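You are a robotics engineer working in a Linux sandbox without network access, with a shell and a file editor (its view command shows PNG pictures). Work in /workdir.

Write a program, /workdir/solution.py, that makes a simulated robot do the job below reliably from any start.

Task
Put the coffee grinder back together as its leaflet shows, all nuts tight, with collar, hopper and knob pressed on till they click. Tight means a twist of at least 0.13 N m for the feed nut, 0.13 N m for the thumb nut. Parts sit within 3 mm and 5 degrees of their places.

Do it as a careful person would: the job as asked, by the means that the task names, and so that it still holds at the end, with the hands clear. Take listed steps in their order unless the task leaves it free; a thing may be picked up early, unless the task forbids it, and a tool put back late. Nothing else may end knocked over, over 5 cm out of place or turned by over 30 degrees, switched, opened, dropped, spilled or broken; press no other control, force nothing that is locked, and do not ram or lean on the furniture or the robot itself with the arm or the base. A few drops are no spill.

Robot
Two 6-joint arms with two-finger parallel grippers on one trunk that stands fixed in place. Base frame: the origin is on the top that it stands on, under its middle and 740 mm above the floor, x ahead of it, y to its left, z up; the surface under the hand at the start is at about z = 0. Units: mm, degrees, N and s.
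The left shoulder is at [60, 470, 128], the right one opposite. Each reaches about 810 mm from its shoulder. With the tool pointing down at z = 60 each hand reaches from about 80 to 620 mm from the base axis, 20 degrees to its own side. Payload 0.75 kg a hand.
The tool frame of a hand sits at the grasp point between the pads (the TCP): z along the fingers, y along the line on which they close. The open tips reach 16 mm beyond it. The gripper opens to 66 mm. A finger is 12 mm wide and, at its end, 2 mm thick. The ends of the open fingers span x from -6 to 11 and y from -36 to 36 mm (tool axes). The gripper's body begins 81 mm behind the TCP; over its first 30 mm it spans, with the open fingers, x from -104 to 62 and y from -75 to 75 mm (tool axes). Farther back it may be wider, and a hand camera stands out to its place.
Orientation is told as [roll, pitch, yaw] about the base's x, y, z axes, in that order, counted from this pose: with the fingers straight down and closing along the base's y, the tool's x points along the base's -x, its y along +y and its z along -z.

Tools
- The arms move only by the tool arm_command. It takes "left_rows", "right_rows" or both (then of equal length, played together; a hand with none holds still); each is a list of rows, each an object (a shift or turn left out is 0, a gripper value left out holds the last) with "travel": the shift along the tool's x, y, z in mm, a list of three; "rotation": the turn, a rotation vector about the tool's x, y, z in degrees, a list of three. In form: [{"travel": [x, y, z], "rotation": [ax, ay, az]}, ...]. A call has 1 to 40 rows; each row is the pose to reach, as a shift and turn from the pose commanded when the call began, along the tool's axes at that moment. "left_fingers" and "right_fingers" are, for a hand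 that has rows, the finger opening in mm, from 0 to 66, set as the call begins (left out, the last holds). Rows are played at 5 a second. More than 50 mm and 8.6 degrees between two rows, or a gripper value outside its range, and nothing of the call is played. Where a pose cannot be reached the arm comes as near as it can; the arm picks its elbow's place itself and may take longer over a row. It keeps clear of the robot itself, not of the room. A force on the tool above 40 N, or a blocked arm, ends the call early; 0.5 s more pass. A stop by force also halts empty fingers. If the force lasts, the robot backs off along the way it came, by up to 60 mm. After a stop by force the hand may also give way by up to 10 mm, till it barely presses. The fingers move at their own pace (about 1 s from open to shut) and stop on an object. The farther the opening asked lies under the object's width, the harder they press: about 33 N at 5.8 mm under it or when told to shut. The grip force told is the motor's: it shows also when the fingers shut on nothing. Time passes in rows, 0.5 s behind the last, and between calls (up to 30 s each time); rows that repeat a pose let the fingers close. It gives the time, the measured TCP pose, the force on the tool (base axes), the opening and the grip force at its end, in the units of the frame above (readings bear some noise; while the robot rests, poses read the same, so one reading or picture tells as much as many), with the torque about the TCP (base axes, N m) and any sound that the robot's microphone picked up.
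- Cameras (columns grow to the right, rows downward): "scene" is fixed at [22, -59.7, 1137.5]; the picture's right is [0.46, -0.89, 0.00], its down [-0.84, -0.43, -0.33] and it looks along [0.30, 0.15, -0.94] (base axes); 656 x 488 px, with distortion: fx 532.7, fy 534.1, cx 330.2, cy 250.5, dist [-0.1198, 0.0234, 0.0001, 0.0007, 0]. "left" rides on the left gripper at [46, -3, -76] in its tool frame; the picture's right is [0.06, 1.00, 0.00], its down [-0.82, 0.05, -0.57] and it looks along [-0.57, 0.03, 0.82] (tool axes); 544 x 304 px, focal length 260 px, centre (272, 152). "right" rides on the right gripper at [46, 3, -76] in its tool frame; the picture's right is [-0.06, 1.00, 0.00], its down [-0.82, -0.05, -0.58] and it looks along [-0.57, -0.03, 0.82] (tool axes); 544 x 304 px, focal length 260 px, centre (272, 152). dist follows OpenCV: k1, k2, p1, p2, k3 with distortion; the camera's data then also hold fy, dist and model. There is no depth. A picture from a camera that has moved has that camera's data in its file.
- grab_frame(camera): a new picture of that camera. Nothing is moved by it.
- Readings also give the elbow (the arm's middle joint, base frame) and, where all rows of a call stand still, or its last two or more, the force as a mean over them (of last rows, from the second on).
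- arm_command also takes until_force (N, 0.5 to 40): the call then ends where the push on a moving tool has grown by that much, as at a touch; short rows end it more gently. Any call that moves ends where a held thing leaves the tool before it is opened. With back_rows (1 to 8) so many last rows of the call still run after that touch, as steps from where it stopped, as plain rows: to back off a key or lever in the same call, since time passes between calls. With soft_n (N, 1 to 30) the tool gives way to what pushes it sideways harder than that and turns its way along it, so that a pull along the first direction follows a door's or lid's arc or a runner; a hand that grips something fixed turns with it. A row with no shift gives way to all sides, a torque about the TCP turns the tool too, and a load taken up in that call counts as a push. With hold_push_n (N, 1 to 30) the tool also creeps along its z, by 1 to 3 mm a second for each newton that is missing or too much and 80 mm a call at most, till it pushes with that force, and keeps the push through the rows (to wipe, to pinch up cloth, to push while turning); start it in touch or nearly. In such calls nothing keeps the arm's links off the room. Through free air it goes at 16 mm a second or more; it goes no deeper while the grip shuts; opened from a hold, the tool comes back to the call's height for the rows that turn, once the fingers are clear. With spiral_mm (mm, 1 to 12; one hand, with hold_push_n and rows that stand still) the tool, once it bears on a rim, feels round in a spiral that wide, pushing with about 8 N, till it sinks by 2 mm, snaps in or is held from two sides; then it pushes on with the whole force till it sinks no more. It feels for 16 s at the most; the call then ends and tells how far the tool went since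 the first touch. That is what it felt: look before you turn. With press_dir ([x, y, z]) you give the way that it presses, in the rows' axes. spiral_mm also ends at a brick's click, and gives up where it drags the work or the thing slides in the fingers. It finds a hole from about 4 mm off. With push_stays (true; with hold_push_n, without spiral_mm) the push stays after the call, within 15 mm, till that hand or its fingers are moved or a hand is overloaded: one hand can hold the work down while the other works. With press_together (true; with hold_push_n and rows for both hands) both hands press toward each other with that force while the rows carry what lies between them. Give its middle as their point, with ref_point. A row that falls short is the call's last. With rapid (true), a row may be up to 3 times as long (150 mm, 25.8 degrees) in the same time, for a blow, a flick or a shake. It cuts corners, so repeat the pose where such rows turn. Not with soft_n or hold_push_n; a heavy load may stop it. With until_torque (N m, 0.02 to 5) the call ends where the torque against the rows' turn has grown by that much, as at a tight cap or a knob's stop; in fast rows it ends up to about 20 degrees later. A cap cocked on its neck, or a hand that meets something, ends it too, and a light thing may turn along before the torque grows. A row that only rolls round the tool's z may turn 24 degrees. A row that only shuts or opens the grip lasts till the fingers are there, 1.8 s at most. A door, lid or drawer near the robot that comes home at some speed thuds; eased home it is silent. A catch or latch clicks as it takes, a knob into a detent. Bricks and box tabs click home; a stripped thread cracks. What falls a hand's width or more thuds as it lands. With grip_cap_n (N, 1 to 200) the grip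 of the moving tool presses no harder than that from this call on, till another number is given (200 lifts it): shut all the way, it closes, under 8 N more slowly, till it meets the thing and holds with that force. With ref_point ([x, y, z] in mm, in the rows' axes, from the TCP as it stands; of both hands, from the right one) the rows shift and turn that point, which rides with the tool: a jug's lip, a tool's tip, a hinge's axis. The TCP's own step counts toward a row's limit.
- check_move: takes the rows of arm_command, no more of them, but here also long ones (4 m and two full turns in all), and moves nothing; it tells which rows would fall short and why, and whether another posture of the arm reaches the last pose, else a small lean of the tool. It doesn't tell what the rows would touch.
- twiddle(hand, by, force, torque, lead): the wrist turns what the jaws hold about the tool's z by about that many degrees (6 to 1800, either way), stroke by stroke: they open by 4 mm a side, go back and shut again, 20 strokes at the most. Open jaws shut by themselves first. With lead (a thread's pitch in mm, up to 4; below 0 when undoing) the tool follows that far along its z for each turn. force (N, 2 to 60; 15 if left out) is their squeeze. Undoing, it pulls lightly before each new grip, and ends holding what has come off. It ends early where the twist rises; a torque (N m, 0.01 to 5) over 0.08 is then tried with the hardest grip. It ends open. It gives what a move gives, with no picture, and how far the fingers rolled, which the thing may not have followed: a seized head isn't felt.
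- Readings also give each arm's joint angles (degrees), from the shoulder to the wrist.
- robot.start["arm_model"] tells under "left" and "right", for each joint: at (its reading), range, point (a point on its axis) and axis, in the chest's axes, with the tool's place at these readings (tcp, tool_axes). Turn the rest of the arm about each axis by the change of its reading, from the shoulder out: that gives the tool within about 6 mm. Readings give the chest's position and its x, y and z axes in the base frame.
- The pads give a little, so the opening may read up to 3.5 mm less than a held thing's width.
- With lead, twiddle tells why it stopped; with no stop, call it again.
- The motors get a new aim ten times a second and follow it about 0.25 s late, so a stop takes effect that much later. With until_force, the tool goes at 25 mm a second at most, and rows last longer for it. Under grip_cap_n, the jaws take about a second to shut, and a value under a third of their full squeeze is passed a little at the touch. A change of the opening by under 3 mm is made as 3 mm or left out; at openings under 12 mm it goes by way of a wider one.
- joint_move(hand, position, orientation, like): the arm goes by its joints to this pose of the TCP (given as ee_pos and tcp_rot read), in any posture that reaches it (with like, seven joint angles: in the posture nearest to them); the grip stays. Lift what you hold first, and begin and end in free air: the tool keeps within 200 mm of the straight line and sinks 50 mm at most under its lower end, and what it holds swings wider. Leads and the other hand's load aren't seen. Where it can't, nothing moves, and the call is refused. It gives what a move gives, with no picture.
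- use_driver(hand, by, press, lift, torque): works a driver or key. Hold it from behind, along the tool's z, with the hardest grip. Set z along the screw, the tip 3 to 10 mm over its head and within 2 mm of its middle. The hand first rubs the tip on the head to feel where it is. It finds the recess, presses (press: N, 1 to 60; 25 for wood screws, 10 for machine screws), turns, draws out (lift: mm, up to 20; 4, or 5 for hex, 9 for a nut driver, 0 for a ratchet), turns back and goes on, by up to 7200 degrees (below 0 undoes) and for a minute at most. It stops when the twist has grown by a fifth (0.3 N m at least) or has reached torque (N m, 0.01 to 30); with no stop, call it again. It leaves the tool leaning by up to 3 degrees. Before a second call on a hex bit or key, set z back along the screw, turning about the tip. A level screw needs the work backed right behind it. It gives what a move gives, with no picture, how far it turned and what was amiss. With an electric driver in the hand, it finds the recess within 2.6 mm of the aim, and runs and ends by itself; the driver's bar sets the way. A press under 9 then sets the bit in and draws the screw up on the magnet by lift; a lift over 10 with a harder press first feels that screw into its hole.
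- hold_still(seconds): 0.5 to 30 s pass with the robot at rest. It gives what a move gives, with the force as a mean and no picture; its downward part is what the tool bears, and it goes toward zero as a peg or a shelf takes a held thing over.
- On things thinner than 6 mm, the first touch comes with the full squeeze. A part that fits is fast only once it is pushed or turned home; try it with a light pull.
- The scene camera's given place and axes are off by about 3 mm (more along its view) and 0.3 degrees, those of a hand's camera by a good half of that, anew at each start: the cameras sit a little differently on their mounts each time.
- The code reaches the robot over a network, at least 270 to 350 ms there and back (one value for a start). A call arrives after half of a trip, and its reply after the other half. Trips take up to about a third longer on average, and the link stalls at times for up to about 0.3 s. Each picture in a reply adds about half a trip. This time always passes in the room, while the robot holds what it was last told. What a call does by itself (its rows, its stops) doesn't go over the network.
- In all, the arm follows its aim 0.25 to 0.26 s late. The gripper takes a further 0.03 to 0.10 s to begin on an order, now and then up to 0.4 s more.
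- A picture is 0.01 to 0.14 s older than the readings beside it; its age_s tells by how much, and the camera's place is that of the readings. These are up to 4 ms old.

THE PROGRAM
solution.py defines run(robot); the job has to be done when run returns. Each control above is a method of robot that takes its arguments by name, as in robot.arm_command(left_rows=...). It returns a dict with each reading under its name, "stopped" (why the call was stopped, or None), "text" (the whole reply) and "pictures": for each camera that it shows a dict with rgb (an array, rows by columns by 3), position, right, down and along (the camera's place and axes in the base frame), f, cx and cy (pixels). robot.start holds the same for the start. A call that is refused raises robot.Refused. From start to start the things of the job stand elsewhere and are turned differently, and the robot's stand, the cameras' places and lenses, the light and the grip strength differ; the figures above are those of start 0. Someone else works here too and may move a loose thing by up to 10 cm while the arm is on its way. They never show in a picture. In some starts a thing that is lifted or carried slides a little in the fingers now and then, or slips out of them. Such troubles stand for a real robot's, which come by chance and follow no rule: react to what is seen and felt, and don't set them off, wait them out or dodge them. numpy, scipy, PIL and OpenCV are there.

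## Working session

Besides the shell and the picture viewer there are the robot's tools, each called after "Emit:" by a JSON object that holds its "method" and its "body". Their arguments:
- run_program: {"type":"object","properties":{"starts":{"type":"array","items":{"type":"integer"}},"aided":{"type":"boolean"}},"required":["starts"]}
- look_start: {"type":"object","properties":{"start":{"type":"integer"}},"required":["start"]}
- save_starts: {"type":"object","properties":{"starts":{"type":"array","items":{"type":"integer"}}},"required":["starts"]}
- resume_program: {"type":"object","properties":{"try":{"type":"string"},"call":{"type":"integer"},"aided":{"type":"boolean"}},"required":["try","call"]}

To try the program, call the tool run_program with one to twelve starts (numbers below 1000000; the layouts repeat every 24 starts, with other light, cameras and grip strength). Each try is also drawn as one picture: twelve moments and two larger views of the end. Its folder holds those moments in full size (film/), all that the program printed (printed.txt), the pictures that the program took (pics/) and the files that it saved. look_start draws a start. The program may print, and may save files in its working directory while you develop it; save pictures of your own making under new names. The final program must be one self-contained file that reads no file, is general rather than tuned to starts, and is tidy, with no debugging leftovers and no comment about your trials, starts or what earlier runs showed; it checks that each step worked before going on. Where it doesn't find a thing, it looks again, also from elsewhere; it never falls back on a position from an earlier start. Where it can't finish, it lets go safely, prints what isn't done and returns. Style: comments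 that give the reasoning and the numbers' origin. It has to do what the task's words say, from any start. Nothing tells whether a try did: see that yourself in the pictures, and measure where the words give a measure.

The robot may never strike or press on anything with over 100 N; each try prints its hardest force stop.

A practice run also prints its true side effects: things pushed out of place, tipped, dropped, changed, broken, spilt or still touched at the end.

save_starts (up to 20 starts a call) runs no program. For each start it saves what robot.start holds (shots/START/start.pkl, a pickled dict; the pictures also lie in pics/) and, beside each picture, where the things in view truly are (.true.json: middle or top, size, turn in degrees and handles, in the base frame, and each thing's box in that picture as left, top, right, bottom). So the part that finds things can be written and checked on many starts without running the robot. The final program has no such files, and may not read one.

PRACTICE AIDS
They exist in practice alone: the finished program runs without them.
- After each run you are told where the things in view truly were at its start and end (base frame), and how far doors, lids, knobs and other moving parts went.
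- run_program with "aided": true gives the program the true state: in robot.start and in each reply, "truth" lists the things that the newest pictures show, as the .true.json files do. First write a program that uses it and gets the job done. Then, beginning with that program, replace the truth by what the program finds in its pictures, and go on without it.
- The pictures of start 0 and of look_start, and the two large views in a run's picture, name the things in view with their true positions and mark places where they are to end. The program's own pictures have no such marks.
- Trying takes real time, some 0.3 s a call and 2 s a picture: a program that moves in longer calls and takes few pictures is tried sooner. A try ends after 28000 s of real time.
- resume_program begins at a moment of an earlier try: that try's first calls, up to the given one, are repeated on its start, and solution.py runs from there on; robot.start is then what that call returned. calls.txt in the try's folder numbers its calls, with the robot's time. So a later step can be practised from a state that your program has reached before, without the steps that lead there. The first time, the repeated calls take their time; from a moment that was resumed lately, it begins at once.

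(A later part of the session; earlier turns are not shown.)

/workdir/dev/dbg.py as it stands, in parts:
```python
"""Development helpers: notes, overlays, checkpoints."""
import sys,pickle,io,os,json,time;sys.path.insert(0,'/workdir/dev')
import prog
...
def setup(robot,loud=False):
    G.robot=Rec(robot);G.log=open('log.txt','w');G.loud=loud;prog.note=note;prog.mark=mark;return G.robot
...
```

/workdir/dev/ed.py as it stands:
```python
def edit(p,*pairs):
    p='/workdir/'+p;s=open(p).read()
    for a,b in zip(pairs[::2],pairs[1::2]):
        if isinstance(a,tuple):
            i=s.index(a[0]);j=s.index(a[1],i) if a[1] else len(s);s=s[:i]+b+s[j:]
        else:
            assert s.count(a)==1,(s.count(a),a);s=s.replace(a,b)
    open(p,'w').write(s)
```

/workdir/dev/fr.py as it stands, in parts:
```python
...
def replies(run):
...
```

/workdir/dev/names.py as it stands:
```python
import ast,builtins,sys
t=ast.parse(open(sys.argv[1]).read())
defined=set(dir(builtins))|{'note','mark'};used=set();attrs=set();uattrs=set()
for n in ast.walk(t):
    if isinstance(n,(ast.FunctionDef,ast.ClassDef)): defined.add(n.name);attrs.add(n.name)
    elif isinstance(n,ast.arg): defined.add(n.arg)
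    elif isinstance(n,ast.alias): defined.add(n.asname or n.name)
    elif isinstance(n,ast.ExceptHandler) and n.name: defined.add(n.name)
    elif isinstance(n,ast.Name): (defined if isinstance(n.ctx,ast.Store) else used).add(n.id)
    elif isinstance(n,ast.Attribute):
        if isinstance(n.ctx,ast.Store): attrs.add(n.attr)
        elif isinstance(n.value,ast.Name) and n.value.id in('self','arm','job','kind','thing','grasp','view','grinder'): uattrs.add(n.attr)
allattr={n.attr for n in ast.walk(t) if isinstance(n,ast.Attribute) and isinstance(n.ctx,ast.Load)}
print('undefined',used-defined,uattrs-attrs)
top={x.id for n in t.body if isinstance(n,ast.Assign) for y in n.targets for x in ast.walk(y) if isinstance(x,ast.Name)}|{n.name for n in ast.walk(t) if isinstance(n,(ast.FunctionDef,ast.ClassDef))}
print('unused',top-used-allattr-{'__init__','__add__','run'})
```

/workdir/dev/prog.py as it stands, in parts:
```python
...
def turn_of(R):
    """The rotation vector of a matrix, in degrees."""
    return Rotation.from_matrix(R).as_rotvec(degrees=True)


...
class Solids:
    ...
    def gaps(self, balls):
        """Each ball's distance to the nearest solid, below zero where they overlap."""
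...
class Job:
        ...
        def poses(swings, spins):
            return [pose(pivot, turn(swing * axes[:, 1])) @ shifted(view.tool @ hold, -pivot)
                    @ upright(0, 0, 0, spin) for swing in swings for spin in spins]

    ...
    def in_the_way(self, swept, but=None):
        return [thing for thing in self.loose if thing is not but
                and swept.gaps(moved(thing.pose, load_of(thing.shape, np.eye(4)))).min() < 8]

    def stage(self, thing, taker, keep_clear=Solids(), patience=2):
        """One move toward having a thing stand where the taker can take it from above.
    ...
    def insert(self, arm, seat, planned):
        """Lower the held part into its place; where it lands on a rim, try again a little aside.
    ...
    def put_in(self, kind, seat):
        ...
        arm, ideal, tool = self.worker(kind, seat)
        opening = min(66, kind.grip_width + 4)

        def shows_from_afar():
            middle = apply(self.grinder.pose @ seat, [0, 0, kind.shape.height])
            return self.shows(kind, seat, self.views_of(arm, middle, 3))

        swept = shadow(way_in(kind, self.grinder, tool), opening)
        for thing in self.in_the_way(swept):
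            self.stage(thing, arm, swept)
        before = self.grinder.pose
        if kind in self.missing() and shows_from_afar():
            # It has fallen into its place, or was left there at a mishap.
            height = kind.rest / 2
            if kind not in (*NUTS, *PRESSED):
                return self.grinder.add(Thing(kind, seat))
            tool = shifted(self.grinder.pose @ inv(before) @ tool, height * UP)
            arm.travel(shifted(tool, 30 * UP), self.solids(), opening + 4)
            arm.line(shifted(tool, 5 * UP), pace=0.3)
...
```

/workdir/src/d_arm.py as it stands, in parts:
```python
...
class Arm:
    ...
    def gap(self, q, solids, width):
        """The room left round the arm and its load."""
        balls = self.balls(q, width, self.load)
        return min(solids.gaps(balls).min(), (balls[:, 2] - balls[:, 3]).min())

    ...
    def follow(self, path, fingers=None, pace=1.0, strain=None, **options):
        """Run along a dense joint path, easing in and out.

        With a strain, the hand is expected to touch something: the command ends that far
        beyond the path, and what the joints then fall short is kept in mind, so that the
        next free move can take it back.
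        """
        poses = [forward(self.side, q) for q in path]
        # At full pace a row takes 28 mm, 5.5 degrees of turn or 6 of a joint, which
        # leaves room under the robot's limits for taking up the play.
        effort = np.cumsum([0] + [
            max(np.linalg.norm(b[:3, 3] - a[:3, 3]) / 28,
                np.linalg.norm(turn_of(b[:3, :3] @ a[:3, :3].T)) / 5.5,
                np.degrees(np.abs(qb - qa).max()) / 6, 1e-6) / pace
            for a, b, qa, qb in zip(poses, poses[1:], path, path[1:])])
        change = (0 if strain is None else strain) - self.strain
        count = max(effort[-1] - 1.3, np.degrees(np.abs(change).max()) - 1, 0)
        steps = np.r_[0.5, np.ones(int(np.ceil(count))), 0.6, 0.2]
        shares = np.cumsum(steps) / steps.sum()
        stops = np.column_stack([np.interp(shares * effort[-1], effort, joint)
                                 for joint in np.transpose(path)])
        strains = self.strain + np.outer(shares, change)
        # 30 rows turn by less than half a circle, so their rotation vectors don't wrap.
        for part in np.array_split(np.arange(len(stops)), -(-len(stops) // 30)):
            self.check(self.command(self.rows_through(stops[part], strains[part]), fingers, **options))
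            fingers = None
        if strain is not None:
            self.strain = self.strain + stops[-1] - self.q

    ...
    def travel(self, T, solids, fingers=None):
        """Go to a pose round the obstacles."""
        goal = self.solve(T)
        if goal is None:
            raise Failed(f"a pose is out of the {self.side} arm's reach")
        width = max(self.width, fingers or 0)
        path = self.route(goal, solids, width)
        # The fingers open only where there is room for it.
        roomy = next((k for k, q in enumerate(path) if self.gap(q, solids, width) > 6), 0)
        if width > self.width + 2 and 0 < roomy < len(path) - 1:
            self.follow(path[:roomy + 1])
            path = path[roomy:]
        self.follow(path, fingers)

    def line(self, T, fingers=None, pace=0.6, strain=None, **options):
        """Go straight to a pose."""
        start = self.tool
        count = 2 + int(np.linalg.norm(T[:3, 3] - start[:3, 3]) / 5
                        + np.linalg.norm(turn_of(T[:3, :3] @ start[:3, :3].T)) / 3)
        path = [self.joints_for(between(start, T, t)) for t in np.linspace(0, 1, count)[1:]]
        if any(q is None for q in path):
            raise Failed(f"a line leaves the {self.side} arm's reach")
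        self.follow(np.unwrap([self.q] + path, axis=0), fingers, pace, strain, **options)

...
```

```bash
cd /workdir/dev; cat > /tmp/e1.py <<'E'
import sys;sys.path.insert(0,'/workdir/dev')
from ed import edit
edit('src/d_arm.py',
('        effort = np.cumsum([0] + [','        change = (0 if'),
'''        effort = np.cumsum(np.r_[0, np.divide([
            max(np.linalg.norm(b[:3, 3] - a[:3, 3]) / 28,
                np.linalg.norm(turn_of(b[:3, :3] @ a[:3, :3].T)) / 5.5,
                np.degrees(np.abs(qb - qa).max()) / 6, 1e-6)
            for a, b, qa, qb in zip(poses, poses[1:], path, path[1:])], pace)])
''',
('        # The fingers open only where','    def line(self'),
'''        gaps = np.array([self.gap(q, solids, width) for q in path])
        pace = np.clip(gaps[1:] / 25, 0.4, 1)  # a slow arm keeps closer to its path
        # The fingers open only where there is room for it.
        roomy = np.argmax(gaps > 6)
        if width > self.width + 2 and 0 < roomy < len(path) - 1:
            self.follow(path[:roomy + 1], pace=pace[:roomy])
            path, pace = path[roomy:], pace[roomy:]
        self.follow(path, fingers, pace)

''')
edit('src/i_job.py',
'''        for thing in self.in_the_way(swept):
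            self.stage(thing, arm, swept)
''','''        for _ in range(6):
            for thing in self.in_the_way(swept)[:1]:
                self.stage(thing, arm, swept)
''')
E
python /tmp/e1.py; cd ..; python dev/build.py; python dev/names.py dev/prog.py; cat > solution.py <<'E'
import sys; sys.path.insert(0,'/workdir/dev')
from dbg import *
def run(robot):
    prog.run(setup(robot))
E
```

```text
undefined set() {'CELL'}
unused set()
```

Emit:
{"method": "run_program", "body": {"starts": [0,1,2,3,4,5,6,7,8,10,11,18], "aided": true}}

```text
start 0: the program ran to its end; ended at 867 s after 440 calls; force stops 0; side effects: none; picture: runs/033_start0/film.png
truly, at the start (base frame, mm): grinder motor base middle [315.0, 67.0, 88.0], turned 91.0 degrees; thrust washer middle [423.0, 463.0, 4.0], turned 69.0 degrees; burr carrier middle [177.0, 326.0, 6.0], turned 45.0 degrees; lower burr middle [132.0, 170.0, 4.0], turned 175.0 degrees; die spring middle [276.0, 280.0, 8.0], turned 89.0 degrees; die spring middle [409.0, 538.0, 8.0], turned -146.0 degrees; die spring middle [256.0, 418.0, 8.0], turned -59.0 degrees; upper burr holder middle [382.0, 274.0, 17.0], turned -129.0 degrees; bean guard middle [135.0, 15.0, 11.0], turned 105.0 degrees; hopper lid middle [318.0, -289.0, 15.0], turned -136.0 degrees; grounds spout middle [443.0, 114.0, 21.0], turned -70.0 degrees; cleaning brush middle [406.0, -103.0, 34.0], turned -165.0 degrees; dosing cup middle [465.0, -178.0, 28.0], turned 102.0 degrees; feed nut middle [237.0, 204.0, 13.0], turned -142.0 degrees; thumb nut middle [591.0, -40.0, 10.0], turned 97.0 degrees; thumb nut middle [511.0, 128.0, 10.0], turned -69.0 degrees
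truly, at the end (base frame, mm): grinder motor base middle [315.0, 67.0, 88.0], turned 91.0 degrees; burr carrier middle [281.0, 67.0, 139.0], turned 19.0 degrees; lower burr middle [281.0, 67.0, 141.0], turned -179.0 degrees; die spring middle [276.0, 280.0, 8.0], turned 89.0 degrees; die spring middle [409.0, 538.0, 8.0], turned -146.0 degrees; die spring middle [256.0, 418.0, 8.0], turned -59.0 degrees; upper burr holder middle [382.0, 274.0, 17.0], turned -129.0 degrees; bean guard middle [135.0, 15.0, 11.0], turned 105.0 degrees; hopper lid middle [318.0, -289.0, 15.0], turned -136.0 degrees; grounds spout middle [443.0, 114.0, 21.0], turned -70.0 degrees; cleaning brush middle [406.0, -103.0, 34.0], turned -165.0 degrees; dosing cup middle [465.0, -178.0, 28.0], turned 102.0 degrees; feed nut middle [281.0, 67.0, 158.0], turned 170.0 degrees; thumb nut middle [591.0, -40.0, 10.0], turned 97.0 degrees; thumb nut middle [511.0, 128.0, 10.0], turned -69.0 degrees; thumb nut middle [91.0, -101.0, 10.0], turned -16.0 degrees
Stopped: the feed nut does not get tight. Not put in: feed nut, die spring, die spring, die spring, upper burr holder, thumb nut, thumb nut, thumb nut, grind collar, hopper, bean guard, hopper lid, brush, knob, spout, dosing cup

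start 1: the program ran to its end; ended at 1054 s after 506 calls; force stops 0; side effects: none; picture: runs/033_start1/film.png
truly, at the start (base frame, mm): grinder motor base middle [362.0, 25.0, 88.0], turned -90.0 degrees; thrust washer middle [438.0, 159.0, 4.0], turned -94.0 degrees; burr carrier middle [204.0, 302.0, 6.0], turned 45.0 degrees; lower burr middle [372.0, 432.0, 4.0], turned -110.0 degrees; die spring middle [574.0, 37.0, 8.0], turned -72.0 degrees; die spring middle [434.0, 403.0, 8.0], turned 42.0 degrees; upper burr holder middle [433.0, 307.0, 17.0], turned -119.0 degrees; bean guard middle [524.0, -87.0, 11.0], turned -50.0 degrees; hopper lid middle [193.0, -117.0, 15.0], turned 89.0 degrees; grounds spout middle [280.0, 281.0, 21.0], turned 46.0 degrees; cleaning brush middle [271.0, 134.0, 34.0], turned 80.0 degrees; dosing cup middle [420.0, -190.0, 28.0], turned -76.0 degrees; feed nut middle [319.0, 226.0, 13.0], turned 53.0 degrees; thumb nut middle [265.0, 205.0, 10.0], turned 137.0 degrees; thumb nut middle [197.0, -183.0, 10.0], turned 92.0 degrees; thumb nut middle [155.0, -15.0, 10.0], turned 35.0 degrees
truly, at the end (base frame, mm): grinder motor base middle [310.0, 86.0, 88.0], turned -87.0 degrees; burr carrier middle [344.0, 89.0, 139.0], turned 42.0 degrees; lower burr middle [344.0, 89.0, 141.0], turned -112.0 degrees; die spring middle [257.0, 423.0, 8.0], turned 130.0 degrees; die spring middle [574.0, 37.0, 8.0], turned -72.0 degrees; upper burr holder middle [433.0, 307.0, 17.0], turned -119.0 degrees; bean guard middle [524.0, -87.0, 11.0], turned -50.0 degrees; hopper lid middle [193.0, -117.0, 15.0], turned 89.0 degrees; grounds spout middle [280.0, 281.0, 21.0], turned 46.0 degrees; cleaning brush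 middle [320.0, 356.0, 34.0], turned 168.0 degrees; dosing cup middle [420.0, -190.0, 28.0], turned -76.0 degrees; feed nut middle [344.0, 88.0, 158.0], turned 0.0 degrees; thumb nut middle [265.0, 205.0, 10.0], turned 137.0 degrees; thumb nut middle [197.0, -183.0, 10.0], turned 92.0 degrees; thumb nut middle [155.0, -15.0, 10.0], turned 35.0 degrees; grind collar middle [109.0, 150.0, 7.0], turned 53.0 degrees
Stopped: the feed nut does not get tight. Not put in: feed nut, die spring, die spring, die spring, upper burr holder, thumb nut, thumb nut, thumb nut, grind collar, hopper, bean guard, hopper lid, brush, knob, spout, dosing cup

start 2: the program ran to its end; ended at 1181 s after 561 calls; force stops 0; side effects: none; picture: runs/033_start2/film.png
truly, at the start (base frame, mm): grinder motor base middle [398.0, 106.0, 88.0], turned -93.0 degrees; thrust washer middle [403.0, 243.0, 4.0], turned -124.0 degrees; burr carrier middle [188.0, 269.0, 6.0], turned -1.0 degrees; lower burr middle [271.0, 375.0, 4.0], turned 85.0 degrees; die spring middle [446.0, 234.0, 8.0], turned 122.0 degrees; upper burr holder middle [391.0, 409.0, 17.0], turned 146.0 degrees; bean guard middle [100.0, -27.0, 11.0], turned 110.0 degrees; hopper lid middle [475.0, -80.0, 15.0], turned -172.0 degrees; grounds spout middle [383.0, -38.0, 21.0], turned -168.0 degrees; cleaning brush middle [545.0, -67.0, 34.0], turned -94.0 degrees; dosing cup middle [593.0, 79.0, 28.0], turned -114.0 degrees; feed nut middle [272.0, 47.0, 13.0], turned -90.0 degrees; thumb nut middle [235.0, -76.0, 10.0], turned -127.0 degrees; thumb nut middle [96.0, -209.0, 10.0], turned -61.0 degrees; thumb nut middle [247.0, 182.0, 10.0], turned 21.0 degrees; grind collar middle [206.0, -3.0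, 7.0], turned -46.0 degrees
truly, at the end (base frame, mm): grinder motor base middle [382.0, 175.0, 88.0], turned -86.0 degrees; burr carrier middle [416.0, 177.0, 139.0], turned 17.0 degrees; lower burr middle [416.0, 177.0, 141.0], turned 113.0 degrees; die spring middle [469.0, 304.0, 8.0], turned 126.0 degrees; bean guard middle [100.0, -27.0, 11.0], turned 110.0 degrees; hopper lid middle [143.0, 109.0, 15.0], turned -140.0 degrees; grounds spout middle [383.0, -38.0, 21.0], turned -168.0 degrees; cleaning brush middle [222.0, 90.0, 34.0], turned -71.0 degrees; dosing cup middle [593.0, 79.0, 28.0], turned -114.0 degrees; feed nut middle [416.0, 177.0, 158.0], turned -107.0 degrees; thumb nut middle [235.0, -76.0, 10.0], turned -127.0 degrees; thumb nut middle [96.0, -209.0, 10.0], turned -61.0 degrees; thumb nut middle [247.0, 182.0, 10.0], turned 21.0 degrees; grind collar middle [206.0, -3.0, 7.0], turned -46.0 degrees; bean hopper middle [339.0, -174.0, 30.0], turned -109.0 degrees; speed knob middle [334.0, 300.0, 10.0], turned -44.0 degrees
108 MISHAP the die spring is not where it was
Stopped: the feed nut does not get tight. Not put in: feed nut, die spring, die spring, die spring, upper burr holder, thumb nut, thumb nut, thumb nut, grind collar, hopper, bean guard, hopper lid, brush, knob, spout, dosing cup

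start 3: the program ran to its end; ended at 1043 s after 504 calls; force stops 0; side effects: none; picture: runs/033_start3/film.png
truly, at the start (base frame, mm): grinder motor base middle [337.0, 5.0, 88.0], turned -95.0 degrees; thrust washer middle [530.0, -42.0, 4.0], turned -157.0 degrees; burr carrier middle [468.0, 386.0, 6.0], turned 32.0 degrees; lower burr middle [416.0, 281.0, 4.0], turned 66.0 degrees; die spring middle [284.0, 206.0, 8.0], turned 81.0 degrees; die spring middle [483.0, 36.0, 8.0], turned 67.0 degrees; upper burr holder middle [364.0, 177.0, 17.0], turned 89.0 degrees; bean guard middle [487.0, -226.0, 11.0], turned -27.0 degrees; hopper lid middle [336.0, -203.0, 15.0], turned -149.0 degrees; grounds spout middle [305.0, 316.0, 21.0], turned 94.0 degrees; cleaning brush middle [365.0, -131.0, 34.0], turned 125.0 degrees; dosing cup middle [149.0, -36.0, 28.0], turned 163.0 degrees; feed nut middle [320.0, 264.0, 13.0], turned -125.0 degrees; thumb nut middle [145.0, -275.0, 10.0], turned 22.0 degrees; thumb nut middle [477.0, -82.0, 10.0], turned -87.0 degrees; thumb nut middle [57.0, -139.0, 10.0], turned -113.0 degrees
truly, at the end (base frame, mm): grinder motor base middle [273.0, 74.0, 88.0], turned -90.0 degrees; burr carrier middle [307.0, 74.0, 139.0], turned 22.0 degrees; lower burr middle [307.0, 75.0, 141.0], turned 89.0 degrees; upper burr holder middle [325.0, 444.0, 17.0], turned 136.0 degrees; bean guard middle [487.0, -226.0, 11.0], turned -27.0 degrees; hopper lid middle [336.0, -203.0, 15.0], turned -149.0 degrees; grounds spout middle [305.0, 316.0, 21.0], turned 94.0 degrees; cleaning brush middle [106.0, 28.0, 34.0], turned -130.0 degrees; dosing cup middle [149.0, -36.0, 28.0], turned 163.0 degrees; feed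 nut middle [307.0, 74.0, 158.0], turned -158.0 degrees; thumb nut middle [145.0, -275.0, 10.0], turned 22.0 degrees; thumb nut middle [477.0, -82.0, 10.0], turned -87.0 degrees; thumb nut middle [57.0, -139.0, 10.0], turned -113.0 degrees; grind collar middle [121.0, 107.0, 7.0], turned 151.0 degrees; bean hopper middle [243.0, -208.0, 30.0], turned 6.0 degrees; speed knob middle [257.0, 280.0, 10.0], turned 20.0 degrees
Stopped: the feed nut does not get tight. Not put in: feed nut, die spring, die spring, die spring, upper burr holder, thumb nut, thumb nut, thumb nut, grind collar, hopper, bean guard, hopper lid, brush, knob, spout, dosing cup

start 4: the program ran to its end; ended at 1041 s after 490 calls; force stops 0; side effects: none; picture: runs/033_start4/film.png
truly, at the start (base frame, mm): grinder motor base middle [355.0, 13.0, 88.0], turned -82.0 degrees; thrust washer middle [277.0, 461.0, 4.0], turned 78.0 degrees; burr carrier middle [307.0, 342.0, 6.0], turned 132.0 degrees; lower burr middle [115.0, 310.0, 4.0], turned -71.0 degrees; die spring middle [519.0, 23.0, 8.0], turned -137.0 degrees; die spring middle [140.0, 15.0, 8.0], turned 60.0 degrees; die spring middle [365.0, 131.0, 8.0], turned 110.0 degrees; upper burr holder middle [314.0, 224.0, 17.0], turned 137.0 degrees; bean guard middle [473.0, -145.0, 11.0], turned 87.0 degrees; hopper lid middle [311.0, -297.0, 15.0], turned 97.0 degrees; grounds spout middle [215.0, 375.0, 21.0], turned -11.0 degrees; cleaning brush middle [435.0, -346.0, 34.0], turned 50.0 degrees; dosing cup middle [573.0, -51.0, 28.0], turned 44.0 degrees; feed nut middle [197.0, 249.0, 13.0], turned 9.0 degrees; thumb nut middle [257.0, -187.0, 10.0], turned 149.0 degrees; thumb nut middle [124.0, -199.0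, 10.0], turned -126.0 degrees
truly, at the end (base frame, mm): grinder motor base middle [295.0, 84.0, 88.0], turned -81.0 degrees; burr carrier middle [328.0, 89.0, 139.0], turned 92.0 degrees; lower burr middle [328.0, 89.0, 141.0], turned -128.0 degrees; die spring middle [519.0, 23.0, 8.0], turned -137.0 degrees; die spring middle [140.0, 15.0, 8.0], turned 60.0 degrees; die spring middle [426.0, 280.0, 8.0], turned 14.0 degrees; upper burr holder middle [314.0, 224.0, 17.0], turned 137.0 degrees; bean guard middle [473.0, -145.0, 11.0], turned 87.0 degrees; hopper lid middle [311.0, -297.0, 15.0], turned 97.0 degrees; grounds spout middle [215.0, 375.0, 21.0], turned -11.0 degrees; cleaning brush middle [435.0, -346.0, 34.0], turned 50.0 degrees; dosing cup middle [573.0, -51.0, 28.0], turned 44.0 degrees; feed nut middle [328.0, 89.0, 158.0], turned -15.0 degrees; thumb nut middle [257.0, -187.0, 10.0], turned 149.0 degrees; thumb nut middle [124.0, -199.0, 10.0], turned -126.0 degrees; thumb nut middle [91.0, 200.0, 10.0], turned 123.0 degrees
Stopped: the feed nut does not get tight. Not put in: feed nut, die spring, die spring, die spring, upper burr holder, thumb nut, thumb nut, thumb nut, grind collar, hopper, bean guard, hopper lid, brush, knob, spout, dosing cup

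start 5: the program ran to its end; ended at 825 s after 395 calls; force stops 0; side effects: none; picture: runs/033_start5/film.png
truly, at the start (base frame, mm): grinder motor base middle [340.0, 116.0, 88.0], turned 18.0 degrees; thrust washer middle [314.0, 375.0, 4.0], turned -159.0 degrees; burr carrier middle [395.0, 370.0, 6.0], turned 51.0 degrees; lower burr middle [89.0, 171.0, 4.0], turned 99.0 degrees; die spring middle [463.0, 476.0, 8.0], turned 57.0 degrees; upper burr holder middle [543.0, 83.0, 17.0], turned -51.0 degrees; bean guard middle [582.0, -66.0, 11.0], turned -122.0 degrees; hopper lid middle [502.0, -264.0, 15.0], turned -121.0 degrees; grounds spout middle [211.0, -29.0, 21.0], turned 160.0 degrees; cleaning brush middle [472.0, 348.0, 34.0], turned 39.0 degrees; dosing cup middle [381.0, -291.0, 28.0], turned 94.0 degrees; feed nut middle [111.0, 232.0, 13.0], turned -128.0 degrees; thumb nut middle [127.0, -79.0, 10.0], turned -65.0 degrees; thumb nut middle [451.0, -47.0, 10.0], turned -39.0 degrees; thumb nut middle [208.0, -92.0, 10.0], turned 130.0 degrees; grind collar middle [160.0, 91.0, 7.0], turned -150.0 degrees
truly, at the end (base frame, mm): grinder motor base middle [340.0, 116.0, 88.0], turned 18.0 degrees; burr carrier middle [330.0, 149.0, 139.0], turned 15.0 degrees; lower burr middle [330.0, 149.0, 141.0], turned 172.0 degrees; upper burr holder middle [543.0, 83.0, 17.0], turned -51.0 degrees; bean guard middle [582.0, -66.0, 11.0], turned -122.0 degrees; hopper lid middle [502.0, -264.0, 15.0], turned -121.0 degrees; grounds spout middle [211.0, -29.0, 21.0], turned 160.0 degrees; cleaning brush middle [472.0, 348.0, 34.0], turned 39.0 degrees; dosing cup middle [381.0, -291.0, 28.0], turned 94.0 degrees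; feed nut middle [330.0, 148.0, 158.0], turned -143.0 degrees; thumb nut middle [127.0, -79.0, 10.0], turned -65.0 degrees; thumb nut middle [451.0, -47.0, 10.0], turned -39.0 degrees; thumb nut middle [208.0, -92.0, 10.0], turned 130.0 degrees; grind collar middle [160.0, 91.0, 7.0], turned -150.0 degrees; bean hopper middle [299.0, -159.0, 30.0], turned 52.0 degrees; speed knob middle [285.0, 261.0, 10.0], turned -142.0 degrees
Stopped: the feed nut does not get tight. Not put in: feed nut, die spring, die spring, die spring, upper burr holder, thumb nut, thumb nut, thumb nut, grind collar, hopper, bean guard, hopper lid, brush, knob, spout, dosing cup

start 6: the program ran to its end; ended at 1136 s after 522 calls; force stops 0; side effects: none; picture: runs/033_start6/film.png
truly, at the start (base frame, mm): grinder motor base middle [381.0, 24.0, 88.0], turned -94.0 degrees; thrust washer middle [159.0, 174.0, 4.0], turned -39.0 degrees; burr carrier middle [119.0, -47.0, 6.0], turned -11.0 degrees; lower burr middle [262.0, 383.0, 4.0], turned 101.0 degrees; die spring middle [462.0, 229.0, 8.0], turned 35.0 degrees; die spring middle [228.0, 175.0, 8.0], turned 67.0 degrees; die spring middle [107.0, 306.0, 8.0], turned 110.0 degrees; upper burr holder middle [329.0, 231.0, 17.0], turned 131.0 degrees; bean guard middle [266.0, -323.0, 11.0], turned 85.0 degrees; hopper lid middle [309.0, -137.0, 15.0], turned -66.0 degrees; grounds spout middle [537.0, -198.0, 21.0], turned -44.0 degrees; cleaning brush middle [421.0, -148.0, 34.0], turned 108.0 degrees; dosing cup middle [395.0, -232.0, 28.0], turned -153.0 degrees; feed nut middle [393.0, 447.0, 13.0], turned 89.0 degrees; thumb nut middle [148.0, -147.0, 10.0], turned 42.0 degrees; thumb nut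 middle [243.0, 7.0, 10.0], turned 172.0 degrees
truly, at the end (base frame, mm): grinder motor base middle [343.0, 125.0, 88.0], turned -88.0 degrees; burr carrier middle [377.0, 126.0, 139.0], turned 3.0 degrees; lower burr middle [377.0, 126.0, 141.0], turned 107.0 degrees; die spring middle [462.0, 229.0, 8.0], turned 35.0 degrees; die spring middle [228.0, 175.0, 8.0], turned 67.0 degrees; die spring middle [107.0, 306.0, 8.0], turned 110.0 degrees; upper burr holder middle [321.0, 291.0, 17.0], turned 148.0 degrees; bean guard middle [266.0, -323.0, 11.0], turned 85.0 degrees; hopper lid middle [309.0, -137.0, 15.0], turned -66.0 degrees; grounds spout middle [537.0, -198.0, 21.0], turned -44.0 degrees; cleaning brush middle [167.0, 27.0, 34.0], turned 142.0 degrees; dosing cup middle [395.0, -232.0, 28.0], turned -153.0 degrees; feed nut middle [377.0, 126.0, 158.0], turned 15.0 degrees; thumb nut middle [148.0, -147.0, 10.0], turned 42.0 degrees; thumb nut middle [193.0, -20.0, 10.0], turned 146.0 degrees; thumb nut middle [192.0, 98.0, 10.0], turned 138.0 degrees
99 MISHAP the thumb nut is not where it was
Stopped: the feed nut does not get tight. Not put in: feed nut, die spring, die spring, die spring, upper burr holder, thumb nut, thumb nut, thumb nut, grind collar, hopper, bean guard, hopper lid, brush, knob, spout, dosing cup

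start 7: the program ran to its end; ended at 834 s after 418 calls; force stops 0; side effects: none; picture: runs/033_start7/film.png
truly, at the start (base frame, mm): grinder motor base middle [361.0, 97.0, 88.0], turned 85.0 degrees; thrust washer middle [215.0, 183.0, 4.0], turned -52.0 degrees; burr carrier middle [284.0, 317.0, 6.0], turned -161.0 degrees; lower burr middle [149.0, 102.0, 4.0], turned -19.0 degrees; die spring middle [290.0, -19.0, 8.0], turned -87.0 degrees; die spring middle [489.0, 495.0, 8.0], turned -82.0 degrees; die spring middle [191.0, 419.0, 8.0], turned 29.0 degrees; upper burr holder middle [409.0, 321.0, 17.0], turned -31.0 degrees; bean guard middle [90.0, -120.0, 11.0], turned -58.0 degrees; hopper lid middle [355.0, -100.0, 15.0], turned 22.0 degrees; grounds spout middle [326.0, 515.0, 21.0], turned -158.0 degrees; cleaning brush middle [580.0, -247.0, 34.0], turned -37.0 degrees; dosing cup middle [270.0, -201.0, 28.0], turned 18.0 degrees; feed nut middle [295.0, 392.0, 13.0], turned 143.0 degrees; thumb nut middle [252.0, -58.0, 10.0], turned -85.0 degrees; thumb nut middle [386.0, -27.0, 10.0], turned 138.0 degrees
truly, at the end (base frame, mm): grinder motor base middle [359.0, 92.0, 88.0], turned 83.0 degrees; burr carrier middle [325.0, 97.0, 139.0], turned 163.0 degrees; lower burr middle [325.0, 96.0, 141.0], turned -15.0 degrees; die spring middle [290.0, -19.0, 8.0], turned -87.0 degrees; die spring middle [191.0, 419.0, 8.0], turned 29.0 degrees; upper burr holder middle [409.0, 321.0, 17.0], turned -31.0 degrees; bean guard middle [90.0, -120.0, 11.0], turned -58.0 degrees; hopper lid middle [355.0, -100.0, 15.0], turned 22.0 degrees; grounds spout middle [326.0, 515.0, 21.0], turned -158.0 degrees; cleaning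 brush middle [580.0, -247.0, 34.0], turned -37.0 degrees; dosing cup middle [270.0, -201.0, 28.0], turned 18.0 degrees; feed nut middle [325.0, 96.0, 158.0], turned 59.0 degrees; thumb nut middle [252.0, -58.0, 10.0], turned -85.0 degrees; thumb nut middle [386.0, -27.0, 10.0], turned 138.0 degrees; thumb nut middle [433.0, -199.0, 10.0], turned -17.0 degrees; grind collar middle [56.0, 155.0, 7.0], turned 113.0 degrees
Stopped: the feed nut does not get tight. Not put in: feed nut, die spring, die spring, die spring, upper burr holder, thumb nut, thumb nut, thumb nut, grind collar, hopper, bean guard, hopper lid, brush, knob, spout, dosing cup

start 8: the program ran to its end; ended at 814 s after 405 calls; force stops 0; side effects: none; picture: runs/033_start8/film.png
truly, at the start (base frame, mm): grinder motor base middle [350.0, 143.0, 88.0], turned 103.0 degrees; thrust washer middle [356.0, 544.0, 4.0], turned 64.0 degrees; burr carrier middle [427.0, 298.0, 6.0], turned -132.0 degrees; lower burr middle [233.0, 512.0, 4.0], turned -45.0 degrees; upper burr holder middle [398.0, 422.0, 17.0], turned -74.0 degrees; bean guard middle [368.0, -40.0, 11.0], turned 68.0 degrees; hopper lid middle [269.0, -103.0, 15.0], turned -83.0 degrees; grounds spout middle [458.0, 584.0, 21.0], turned -158.0 degrees; cleaning brush middle [492.0, 130.0, 34.0], turned 34.0 degrees; dosing cup middle [117.0, -2.0, 28.0], turned 16.0 degrees; feed nut middle [192.0, 343.0, 13.0], turned -99.0 degrees; thumb nut middle [278.0, -22.0, 10.0], turned -147.0 degrees; thumb nut middle [582.0, 206.0, 10.0], turned -172.0 degrees; thumb nut middle [168.0, -170.0, 10.0], turned 64.0 degrees; grind collar middle [87.0, 220.0, 7.0], turned -103.0 degrees; bean hopper middle [496.0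, -77.0, 30.0], turned 11.0 degrees
truly, at the end (base frame, mm): grinder motor base middle [350.0, 143.0, 88.0], turned 103.0 degrees; burr carrier middle [317.0, 135.0, 139.0], turned -157.0 degrees; lower burr middle [317.0, 135.0, 141.0], turned -109.0 degrees; upper burr holder middle [398.0, 422.0, 17.0], turned -74.0 degrees; bean guard middle [368.0, -40.0, 11.0], turned 68.0 degrees; hopper lid middle [269.0, -103.0, 15.0], turned -83.0 degrees; grounds spout middle [458.0, 584.0, 21.0], turned -158.0 degrees; cleaning brush middle [492.0, 130.0, 34.0], turned 34.0 degrees; dosing cup middle [117.0, -2.0, 28.0], turned 16.0 degrees; feed nut middle [317.0, 136.0, 158.0], turned -150.0 degrees; thumb nut middle [278.0, -22.0, 10.0], turned -147.0 degrees; thumb nut middle [582.0, 206.0, 10.0], turned -172.0 degrees; thumb nut middle [168.0, -170.0, 10.0], turned 64.0 degrees; grind collar middle [87.0, 220.0, 7.0], turned -103.0 degrees; bean hopper middle [496.0, -77.0, 30.0], turned 11.0 degrees; amber grounds glass middle [335.0, -445.0, 28.0], turned -90.0 degrees
Stopped: the feed nut does not get tight. Not put in: feed nut, die spring, die spring, die spring, upper burr holder, thumb nut, thumb nut, thumb nut, grind collar, hopper, bean guard, hopper lid, brush, knob, spout, dosing cup

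start 10: the program ran to its end; ended at 988 s after 483 calls; force stops 0; side effects: none; picture: runs/033_start10/film.png
truly, at the start (base frame, mm): grinder motor base middle [370.0, 82.0, 88.0], turned -92.0 degrees; burr carrier middle [287.0, 502.0, 6.0], turned -13.0 degrees; lower burr middle [204.0, 111.0, 4.0], turned 19.0 degrees; die spring middle [437.0, 228.0, 8.0], turned -140.0 degrees; die spring middle [386.0, 196.0, 8.0], turned 24.0 degrees; die spring middle [205.0, 165.0, 8.0], turned 149.0 degrees; upper burr holder middle [406.0, 325.0, 17.0], turned -56.0 degrees; bean guard middle [275.0, -217.0, 11.0], turned 124.0 degrees; hopper lid middle [563.0, -65.0, 15.0], turned 143.0 degrees; grounds spout middle [176.0, 337.0, 21.0], turned 23.0 degrees; cleaning brush middle [320.0, -80.0, 34.0], turned 49.0 degrees; dosing cup middle [457.0, -102.0, 28.0], turned 30.0 degrees; feed nut middle [524.0, 126.0, 13.0], turned -116.0 degrees; thumb nut middle [325.0, -26.0, 10.0], turned 8.0 degrees; thumb nut middle [226.0, 218.0, 10.0], turned 21.0 degrees; thumb nut middle [368.0, -145.0, 10.0], turned 33.0 degrees
truly, at the end (base frame, mm): grinder motor base middle [358.0, 142.0, 88.0], turned -86.0 degrees; burr carrier middle [392.0, 144.0, 139.0], turned -77.0 degrees; lower burr middle [392.0, 145.0, 141.0], turned 78.0 degrees; die spring middle [205.0, 165.0, 8.0], turned 149.0 degrees; upper burr holder middle [406.0, 325.0, 17.0], turned -56.0 degrees; bean guard middle [275.0, -217.0, 11.0], turned 124.0 degrees; hopper lid middle [563.0, -65.0, 15.0], turned 143.0 degrees; grounds spout middle [176.0, 337.0, 21.0], turned 23.0 degrees; cleaning brush middle [320.0, -80.0, 34.0], turned 49.0 degrees; dosing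 cup middle [133.0, 41.0, 28.0], turned 80.0 degrees; feed nut middle [392.0, 144.0, 158.0], turned 178.0 degrees; thumb nut middle [325.0, -26.0, 10.0], turned 8.0 degrees; thumb nut middle [226.0, 218.0, 10.0], turned 21.0 degrees; thumb nut middle [368.0, -145.0, 10.0], turned 33.0 degrees; grind collar middle [221.0, -5.0, 7.0], turned 58.0 degrees; bean hopper middle [210.0, -131.0, 30.0], turned -87.0 degrees
Stopped: the feed nut does not get tight. Not put in: feed nut, die spring, die spring, die spring, upper burr holder, thumb nut, thumb nut, thumb nut, grind collar, hopper, bean guard, hopper lid, brush, knob, spout, dosing cup

start 11: the program ran to its end; ended at 2103 s after 1038 calls; force stops 0; side effects: none; picture: runs/033_start11/film.png
truly, at the start (base frame, mm): grinder motor base middle [356.0, 30.0, 88.0], turned -90.0 degrees; thrust washer middle [110.0, 65.0, 4.0], turned 159.0 degrees; burr carrier middle [328.0, 242.0, 6.0], turned -176.0 degrees; lower burr middle [198.0, 177.0, 4.0], turned -78.0 degrees; die spring middle [355.0, 343.0, 8.0], turned -82.0 degrees; die spring middle [243.0, 262.0, 8.0], turned -177.0 degrees; die spring middle [356.0, 468.0, 8.0], turned 144.0 degrees; upper burr holder middle [47.0, 275.0, 17.0], turned 8.0 degrees; bean guard middle [128.0, -243.0, 11.0], turned -115.0 degrees; hopper lid middle [260.0, -275.0, 15.0], turned -72.0 degrees; grounds spout middle [317.0, 165.0, 21.0], turned -134.0 degrees; cleaning brush middle [402.0, 150.0, 34.0], turned -170.0 degrees; dosing cup middle [206.0, 19.0, 28.0], turned -66.0 degrees; feed nut middle [78.0, -9.0, 13.0], turned -63.0 degrees; thumb nut middle [209.0, -154.0, 10.0], turned -78.0 degrees; thumb nut middle [351.0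, -132.0, 10.0], turned 151.0 degrees
truly, at the end (base frame, mm): grinder motor base middle [347.0, 127.0, 88.0], turned -89.0 degrees; burr carrier middle [382.0, 127.0, 139.0], turned 63.0 degrees; lower burr middle [381.0, 126.0, 141.0], turned -84.0 degrees; die spring middle [355.0, 343.0, 8.0], turned -82.0 degrees; die spring middle [243.0, 262.0, 8.0], turned -177.0 degrees; die spring middle [356.0, 468.0, 8.0], turned 144.0 degrees; upper burr holder middle [171.0, 268.0, 17.0], turned -53.0 degrees; bean guard middle [128.0, -243.0, 11.0], turned -115.0 degrees; hopper lid middle [260.0, -275.0, 15.0], turned -72.0 degrees; grounds spout middle [439.0, 385.0, 21.0], turned -136.0 degrees; cleaning brush middle [95.0, 160.0, 34.0], turned 57.0 degrees; dosing cup middle [165.0, 68.0, 28.0], turned -64.0 degrees; feed nut middle [381.0, 127.0, 158.0], turned -79.0 degrees; thumb nut middle [209.0, -154.0, 10.0], turned -78.0 degrees; thumb nut middle [351.0, -132.0, 10.0], turned 151.0 degrees; thumb nut middle [528.0, -124.0, 10.0], turned 162.0 degrees
483 MISHAP stopped in row 15 (left hand): the held thing left the tool; the commanded pose is now the measured one
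570 MISHAP the feed nut is not where it was
Stopped: the feed nut does not get tight. Not put in: feed nut, die spring, die spring, die spring, upper burr holder, thumb nut, thumb nut, thumb nut, grind collar, hopper, bean guard, hopper lid, brush, knob, spout, dosing cup

start 18: the program ran to its end; ended at 807 s after 402 calls; force stops 0; side effects: none; picture: runs/033_start18/film.png
truly, at the start (base frame, mm): grinder motor base middle [377.0, 127.0, 88.0], turned -2.0 degrees; thrust washer middle [257.0, 91.0, 4.0], turned 23.0 degrees; burr carrier middle [277.0, 515.0, 6.0], turned 37.0 degrees; lower burr middle [236.0, 347.0, 4.0], turned -16.0 degrees; die spring middle [399.0, 469.0, 8.0], turned -86.0 degrees; upper burr holder middle [385.0, 363.0, 17.0], turned -141.0 degrees; bean guard middle [522.0, 7.0, 11.0], turned 65.0 degrees; hopper lid middle [396.0, -244.0, 15.0], turned 12.0 degrees; grounds spout middle [166.0, 246.0, 21.0], turned -41.0 degrees; cleaning brush middle [566.0, 107.0, 34.0], turned 79.0 degrees; dosing cup middle [100.0, -79.0, 28.0], turned -38.0 degrees; feed nut middle [484.0, 399.0, 13.0], turned 111.0 degrees; thumb nut middle [203.0, -17.0, 10.0], turned 171.0 degrees; thumb nut middle [459.0, -117.0, 10.0], turned 166.0 degrees; thumb nut middle [257.0, -246.0, 10.0], turned 6.0 degrees; grind collar middle [168.0, 126.0, 7.0], turned 9.0 degrees
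truly, at the end (base frame, mm): grinder motor base middle [377.0, 127.0, 88.0], turned -2.0 degrees; burr carrier middle [378.0, 162.0, 139.0], turned -23.0 degrees; lower burr middle [378.0, 162.0, 141.0], turned -14.0 degrees; upper burr holder middle [385.0, 363.0, 17.0], turned -141.0 degrees; bean guard middle [522.0, 7.0, 11.0], turned 65.0 degrees; hopper lid middle [396.0, -244.0, 15.0], turned 12.0 degrees; grounds spout middle [166.0, 246.0, 21.0], turned -41.0 degrees; cleaning brush middle [566.0, 107.0, 34.0], turned 79.0 degrees; dosing cup middle [100.0, -79.0, 28.0], turned -38.0 degrees; feed nut middle [378.0, 161.0, 158.0], turned 76.0 degrees; thumb nut middle [203.0, -17.0, 10.0], turned 171.0 degrees; thumb nut middle [459.0, -117.0, 10.0], turned 166.0 degrees; thumb nut middle [257.0, -246.0, 10.0], turned 6.0 degrees; grind collar middle [168.0, 126.0, 7.0], turned 9.0 degrees; bean hopper middle [383.0, -50.0, 30.0], turned 86.0 degrees; speed knob middle [64.0, 267.0, 10.0], turned -109.0 degrees
Stopped: the feed nut does not get tight. Not put in: feed nut, die spring, die spring, die spring, upper burr holder, thumb nut, thumb nut, thumb nut, grind collar, hopper, bean guard, hopper lid, brush, knob, spout, dosing cup
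```

```bash
cd /workdir/runs; grep -A42 -m1 "fetch feed nut" 033_start0/log.txt | cut -c1-130; grep -E "twist" 029_start0/log.txt | head -20
```

```text
136 fetch feed nut left 7.55 7.55 330 0 9.81 -59.41
138 locate feed nut 0.42 0.56 [-0.1 0.2 0.0] 0.45 TRUE [3.4 -2.2 0.4] tilt 0
144 shut 17.40 18.80 [1.2 0.6 1.0]
146 hold feed nut 0.42 0.60 [0.2 0.3 -0.0] [0.4 0.0 0.0] 17.40 0.42 TRUE [4.1 -1.6 -0.5] tilt 0
146 MARK fetched
148 hold feed nut 0.27 0.46 [0.0 0.1 -0.2] [-0.1 -0.0 -0.0] 17.40 0.29 TRUE [3.6 -1.1 -0.4] tilt 1
148 grinder 0.68 0.75 [0.3 -0.2 -0.1] -0.09 [0.0 0.1 0.2 0.1] 0.68
155 over [-0.1 -0.6 12.5] [0.4 0.1 -0.2]
156 lower [-0.5 -0.1 10.1] [6.1 -10.2 11.8]
157 lower [-0.6 0.0 10.1] [6.0 -12.4 11.9]
158 lower [-0.6 0.1 10.0] [5.5 -9.4 13.3]
158 rests feed nut 10.04 False
160 hold feed nut 0.32 0.44 [3.8 0.0 0.0] [-0.3 5.1 0.0] 17.20 0.39 TRUE [5.2 -4.7 -4.3] tilt 0
160 grinder 0.65 0.70 [0.1 0.0 -0.1] 0.02 [0.1 0.1 0.2 0.1] 0.65
162 over [0.0 0.3 14.5] [-0.5 0.0 -0.0]
163 lower [0.4 -0.2 13.8] [4.7 -7.5 9.8]
164 lower [1.4 -1.3 13.0] [6.1 -9.2 10.9]
164 rests feed nut 13.01 False
166 hold feed nut 0.31 0.49 [0.0 0.0 0.4] [-0.1 3.4 0.0] 17.20 0.38 TRUE [4.6 -3.4 -2.9] tilt 1
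166 grinder 0.66 0.70 [-0.0 -0.2 0.1] 0.05 [0.0 0.1 0.1 0.1] 0.66
172 over [-0.0 -0.6 12.7] [0.1 0.1 0.2]
173 lower [-0.0 -0.4 12.7] [5.3 -10.1 12.5]
174 lower [0.3 -1.0 12.3] [2.0 -7.0 11.6]
174 rests feed nut 12.31 False
176 hold feed nut 0.33 0.54 [1.3 -0.2 0.0] [0.3 4.5 -0.2] 17.20 0.38 TRUE [4.2 -4.1 -2.8] tilt 1
176 grinder 0.60 0.67 [-0.1 0.4 0.1] -0.04 [0.0 0.1 0.1 0.1] 0.59
178 over [-0.0 -0.3 13.3] [0.1 0.4 -0.3]
179 lower [-0.6 0.5 8.6] [5.3 -11.8 8.9]
180 lower [-0.6 0.6 8.6] [4.9 -9.8 10.9]
181 lower [-0.7 0.7 8.5] [4.4 -9.0 10.9]
181 rests feed nut 8.54 False
181 MARK touch
183 stroke 161.00 8.05 False -0.01
191 grip [-0.2 1.0 -0.2] 17.60
192 stroke 318.67 7.08 False 0.06
196 grip [-0.6 0.8 -0.5] 17.60
197 stroke 318.47 6.10 False 0.02
201 grip [-0.3 0.8 -0.6] 17.20
202 stroke 319.29 5.13 False 0.06
206 grip [0.2 0.8 -1.2] 17.60
207 stroke 318.80 4.15 False 0.05
215 grip [0.2 0.9 -0.3] 17.40
216 stroke 318.59 3.18 False 0.04
```

```bash
cd /workdir/runs; grep -E "stroke|tighten|twist| grip " 033_start0/log.txt | sed -n 12,48p | cut -c1-100; grep -h -A3 "tighten" 029_start0/log.txt | head -20
```

```text
221 grip [-0.4 0.8 1.5] 17.80
222 stroke 319.03 2.20 False 0.06
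226 grip [-0.2 0.8 -0.7] 17.60
227 stroke 112.66 1.86 True -0.16
235 grip [-0.3 -0.2 -4.0] 17.20
236 tighten 5.82 True -0.07
237 twist 1.27 -0.22 -44.08
238 twist 2.46 -0.26 -41.92
239 twist 2.68 -0.27 -39.50
240 twist 2.73 -0.22 -36.30
241 twist 2.50 -0.21 -34.16
242 twist 2.43 -0.19 -31.28
243 twist 2.30 -0.15 -28.75
244 twist 2.11 -0.13 -26.92
252 grip [0.2 0.7 -1.2] 17.20
253 stroke 3.35 1.85 True -0.09
260 grip [0.2 -0.3 1.3] 17.80
261 tighten 10.61 True -0.19
262 twist 1.27 -0.19 -39.35
263 twist 2.33 -0.26 -37.03
264 twist 2.67 -0.26 -34.82
265 twist 2.72 -0.21 -31.96
266 twist 2.45 -0.19 -29.25
267 twist 2.29 -0.23 -26.95
268 twist 2.56 -0.24 -24.91
269 twist 2.56 -0.25 -22.04
275 grip [1.3 0.7 -0.4] 17.40
276 stroke 2.94 1.84 True -0.07
281 grip [0.1 -0.4 0.9] 17.80
282 tighten 13.53 True -0.11
283 twist 1.27 -0.13 -36.46
284 twist 1.97 -0.23 -34.69
285 twist 2.56 -0.26 -32.39
286 twist 2.69 -0.22 -29.27
287 twist 2.50 -0.24 -27.17
288 twist 2.57 -0.21 -24.28
289 twist 2.45 -0.10 -21.35
206 tighten 12.58 True -0.09 
211 grinder 0.68 0.73 [-0.3 -0.3 0.3] 0.07 [0.1 0.1 0.2 0.1]
211 inspect feed nut 0.38 0.62 0.37 [-0.4 -0.0 0.8] 0.61 [0.3 0.2 1.0 0.5 0.6 1.0] TRUE [3.8 -1.7 -0.7] tilt 0
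211 MARK seated
--
392 tighten 8.95 True -0.13 
397 grinder 0.60 0.75 [1.0 1.1 0.2] 1.13 [0.1 0.1 0.2 0.1]
397 inspect thumb nut 0.50 0.64 2.86 [-0.2 -0.0 0.1] 1.51 [0.4 0.4 1.1 0.9 0.8 1.0] TRUE [4.0 -1.0 0.1] tilt 0
397 MARK seated
--
503 tighten 28.23 True -0.07 
508 grinder 0.72 0.74 [0.0 -0.1 0.0] 0.26 [0.1 0.1 0.2 0.1]
508 inspect thumb nut 0.59 0.75 1.42 [0.1 -0.1 -2.3] 1.62 [0.5 0.5 1.1 1.1 1.2 1.0] TRUE [45.0 1.1 -18.0] tilt 0
508 MARK seated
```

```bash
cd /workdir/runs; cat > /tmp/t2.py <<'E'
import glob,numpy as np,re
for d in sorted(glob.glob('033_*')):
    L=[l.split() for l in open(d+'/log.txt')]
    free=[float(l[5]) for l in L if l[1]=='stroke' and l[4]=='False']
    tw=[];first=[];cur=[]
    for l in L:
        if l[1]=='tighten': cur=[];tw.append(cur)
        if l[1]=='twist': cur.append([float(x) for x in l[2:5]])
    tw=[np.array(t) for t in tw if len(t)==8]
    held=-np.array([t[:,1] for t in tw]);mv=np.array([np.diff(t[:,2]) for t in tw]);by=np.array([t[1:,0] for t in tw])
    st=1.27+np.cumsum(by-mv,1)
    gf=[float(l.split()[1]) for l in open(d+'/replies.txt') if l.startswith('left_gripper_force')]
    print(d,len(tw),'free',np.mean(free).round(3),np.std(free).round(3),'held',held.mean(0).round(2),held.std().round(3),'strainNm',(np.radians(st.mean(0))*10.4).round(2),'grip',np.percentile(gf,90))
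E
python /tmp/t2.py; grep -A14 -- "--- 238 " 033_start0/replies.txt
```

```text
033_start0 9 free 0.04 0.024 held [0.16 0.24 0.27 0.25 0.23 0.22 0.18 0.16] 0.053 strainNm [0.29 0.33 0.28 0.31 0.29 0.26 0.25] grip 33.3
033_start1 9 free 0.019 0.01 held [0.14 0.25 0.27 0.25 0.23 0.24 0.22 0.19] 0.048 strainNm [0.31 0.33 0.31 0.3  0.3  0.3  0.28] grip 33.2
033_start10 9 free 0.031 0.021 held [0.12 0.24 0.24 0.22 0.2  0.18 0.16 0.13] 0.062 strainNm [0.3  0.28 0.26 0.29 0.24 0.23 0.23] grip 33.2
033_start11 24 free 0.04 0.029 held [0.14 0.26 0.26 0.24 0.22 0.19 0.17 0.14] 0.061 strainNm [0.33 0.34 0.31 0.31 0.29 0.27 0.26] grip 33.2
033_start18 9 free 0.04 0.011 held [0.12 0.26 0.25 0.22 0.21 0.19 0.18 0.14] 0.062 strainNm [0.32 0.3  0.29 0.26 0.27 0.26 0.22] grip 33.2
033_start2 9 free 0.026 0.026 held [0.14 0.27 0.29 0.3  0.28 0.25 0.22 0.21] 0.065 strainNm [0.31 0.33 0.32 0.29 0.29 0.28 0.27] grip 33.3
033_start3 9 free 0.054 0.022 held [0.12 0.26 0.28 0.27 0.27 0.23 0.21 0.19] 0.057 strainNm [0.29 0.31 0.33 0.32 0.28 0.28 0.28] grip 28.2
033_start4 9 free 0.024 0.017 held [0.15 0.26 0.29 0.27 0.23 0.22 0.19 0.17] 0.074 strainNm [0.33 0.33 0.34 0.3  0.28 0.29 0.28] grip 33.269999999999996
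033_start5 8 free 0.041 0.019 held [0.16 0.25 0.28 0.28 0.27 0.23 0.21 0.19] 0.056 strainNm [0.3  0.31 0.31 0.3  0.28 0.29 0.24] grip 33.3
033_start6 9 free 0.04 0.023 held [0.14 0.31 0.3  0.28 0.27 0.25 0.24 0.2 ] 0.073 strainNm [0.36 0.38 0.36 0.35 0.35 0.32 0.31] grip 33.2
033_start7 9 free 0.054 0.032 held [0.13 0.23 0.25 0.22 0.22 0.2  0.19 0.17] 0.059 strainNm [0.29 0.31 0.3  0.32 0.31 0.29 0.3 ] grip 28.3
033_start8 9 free 0.024 0.017 held [0.14 0.26 0.28 0.26 0.26 0.23 0.2  0.17] 0.059 strainNm [0.3  0.32 0.33 0.31 0.3  0.28 0.27] grip 33.3
--- 238 arm_command {'ref_point': [3.7, 0.0, 13.0], 'left_rows': 4}
t: 513.6
left_ee_pos: [281.3, 61.2, 177.9]
left_tcp_rot: [-3.3, -0.9, -18.7]
left_wrist_force: [3.3, -5.3, 3.1]
left_mean force: [2.91, -6.03, 4.23]
left_torque: [0.49, 0.1, 0.25]
left_gripper_width: 17.2
left_gripper_force: 33.2
left_joint angles: [60.8, 19.3, 0.0, 73.5, 1.8, 84.4, 41.9]
left_elbow: [136.0, 334.0, 392.0]
right_ee_pos: [243.4, -470.8, 312.5]
right_tcp_rot: [0.0, -0.9, -0.3]
right_wrist_force: [-0.5, 0.1, -0.4]
right_mean force: [0.06, 0.15, -0.17]
```

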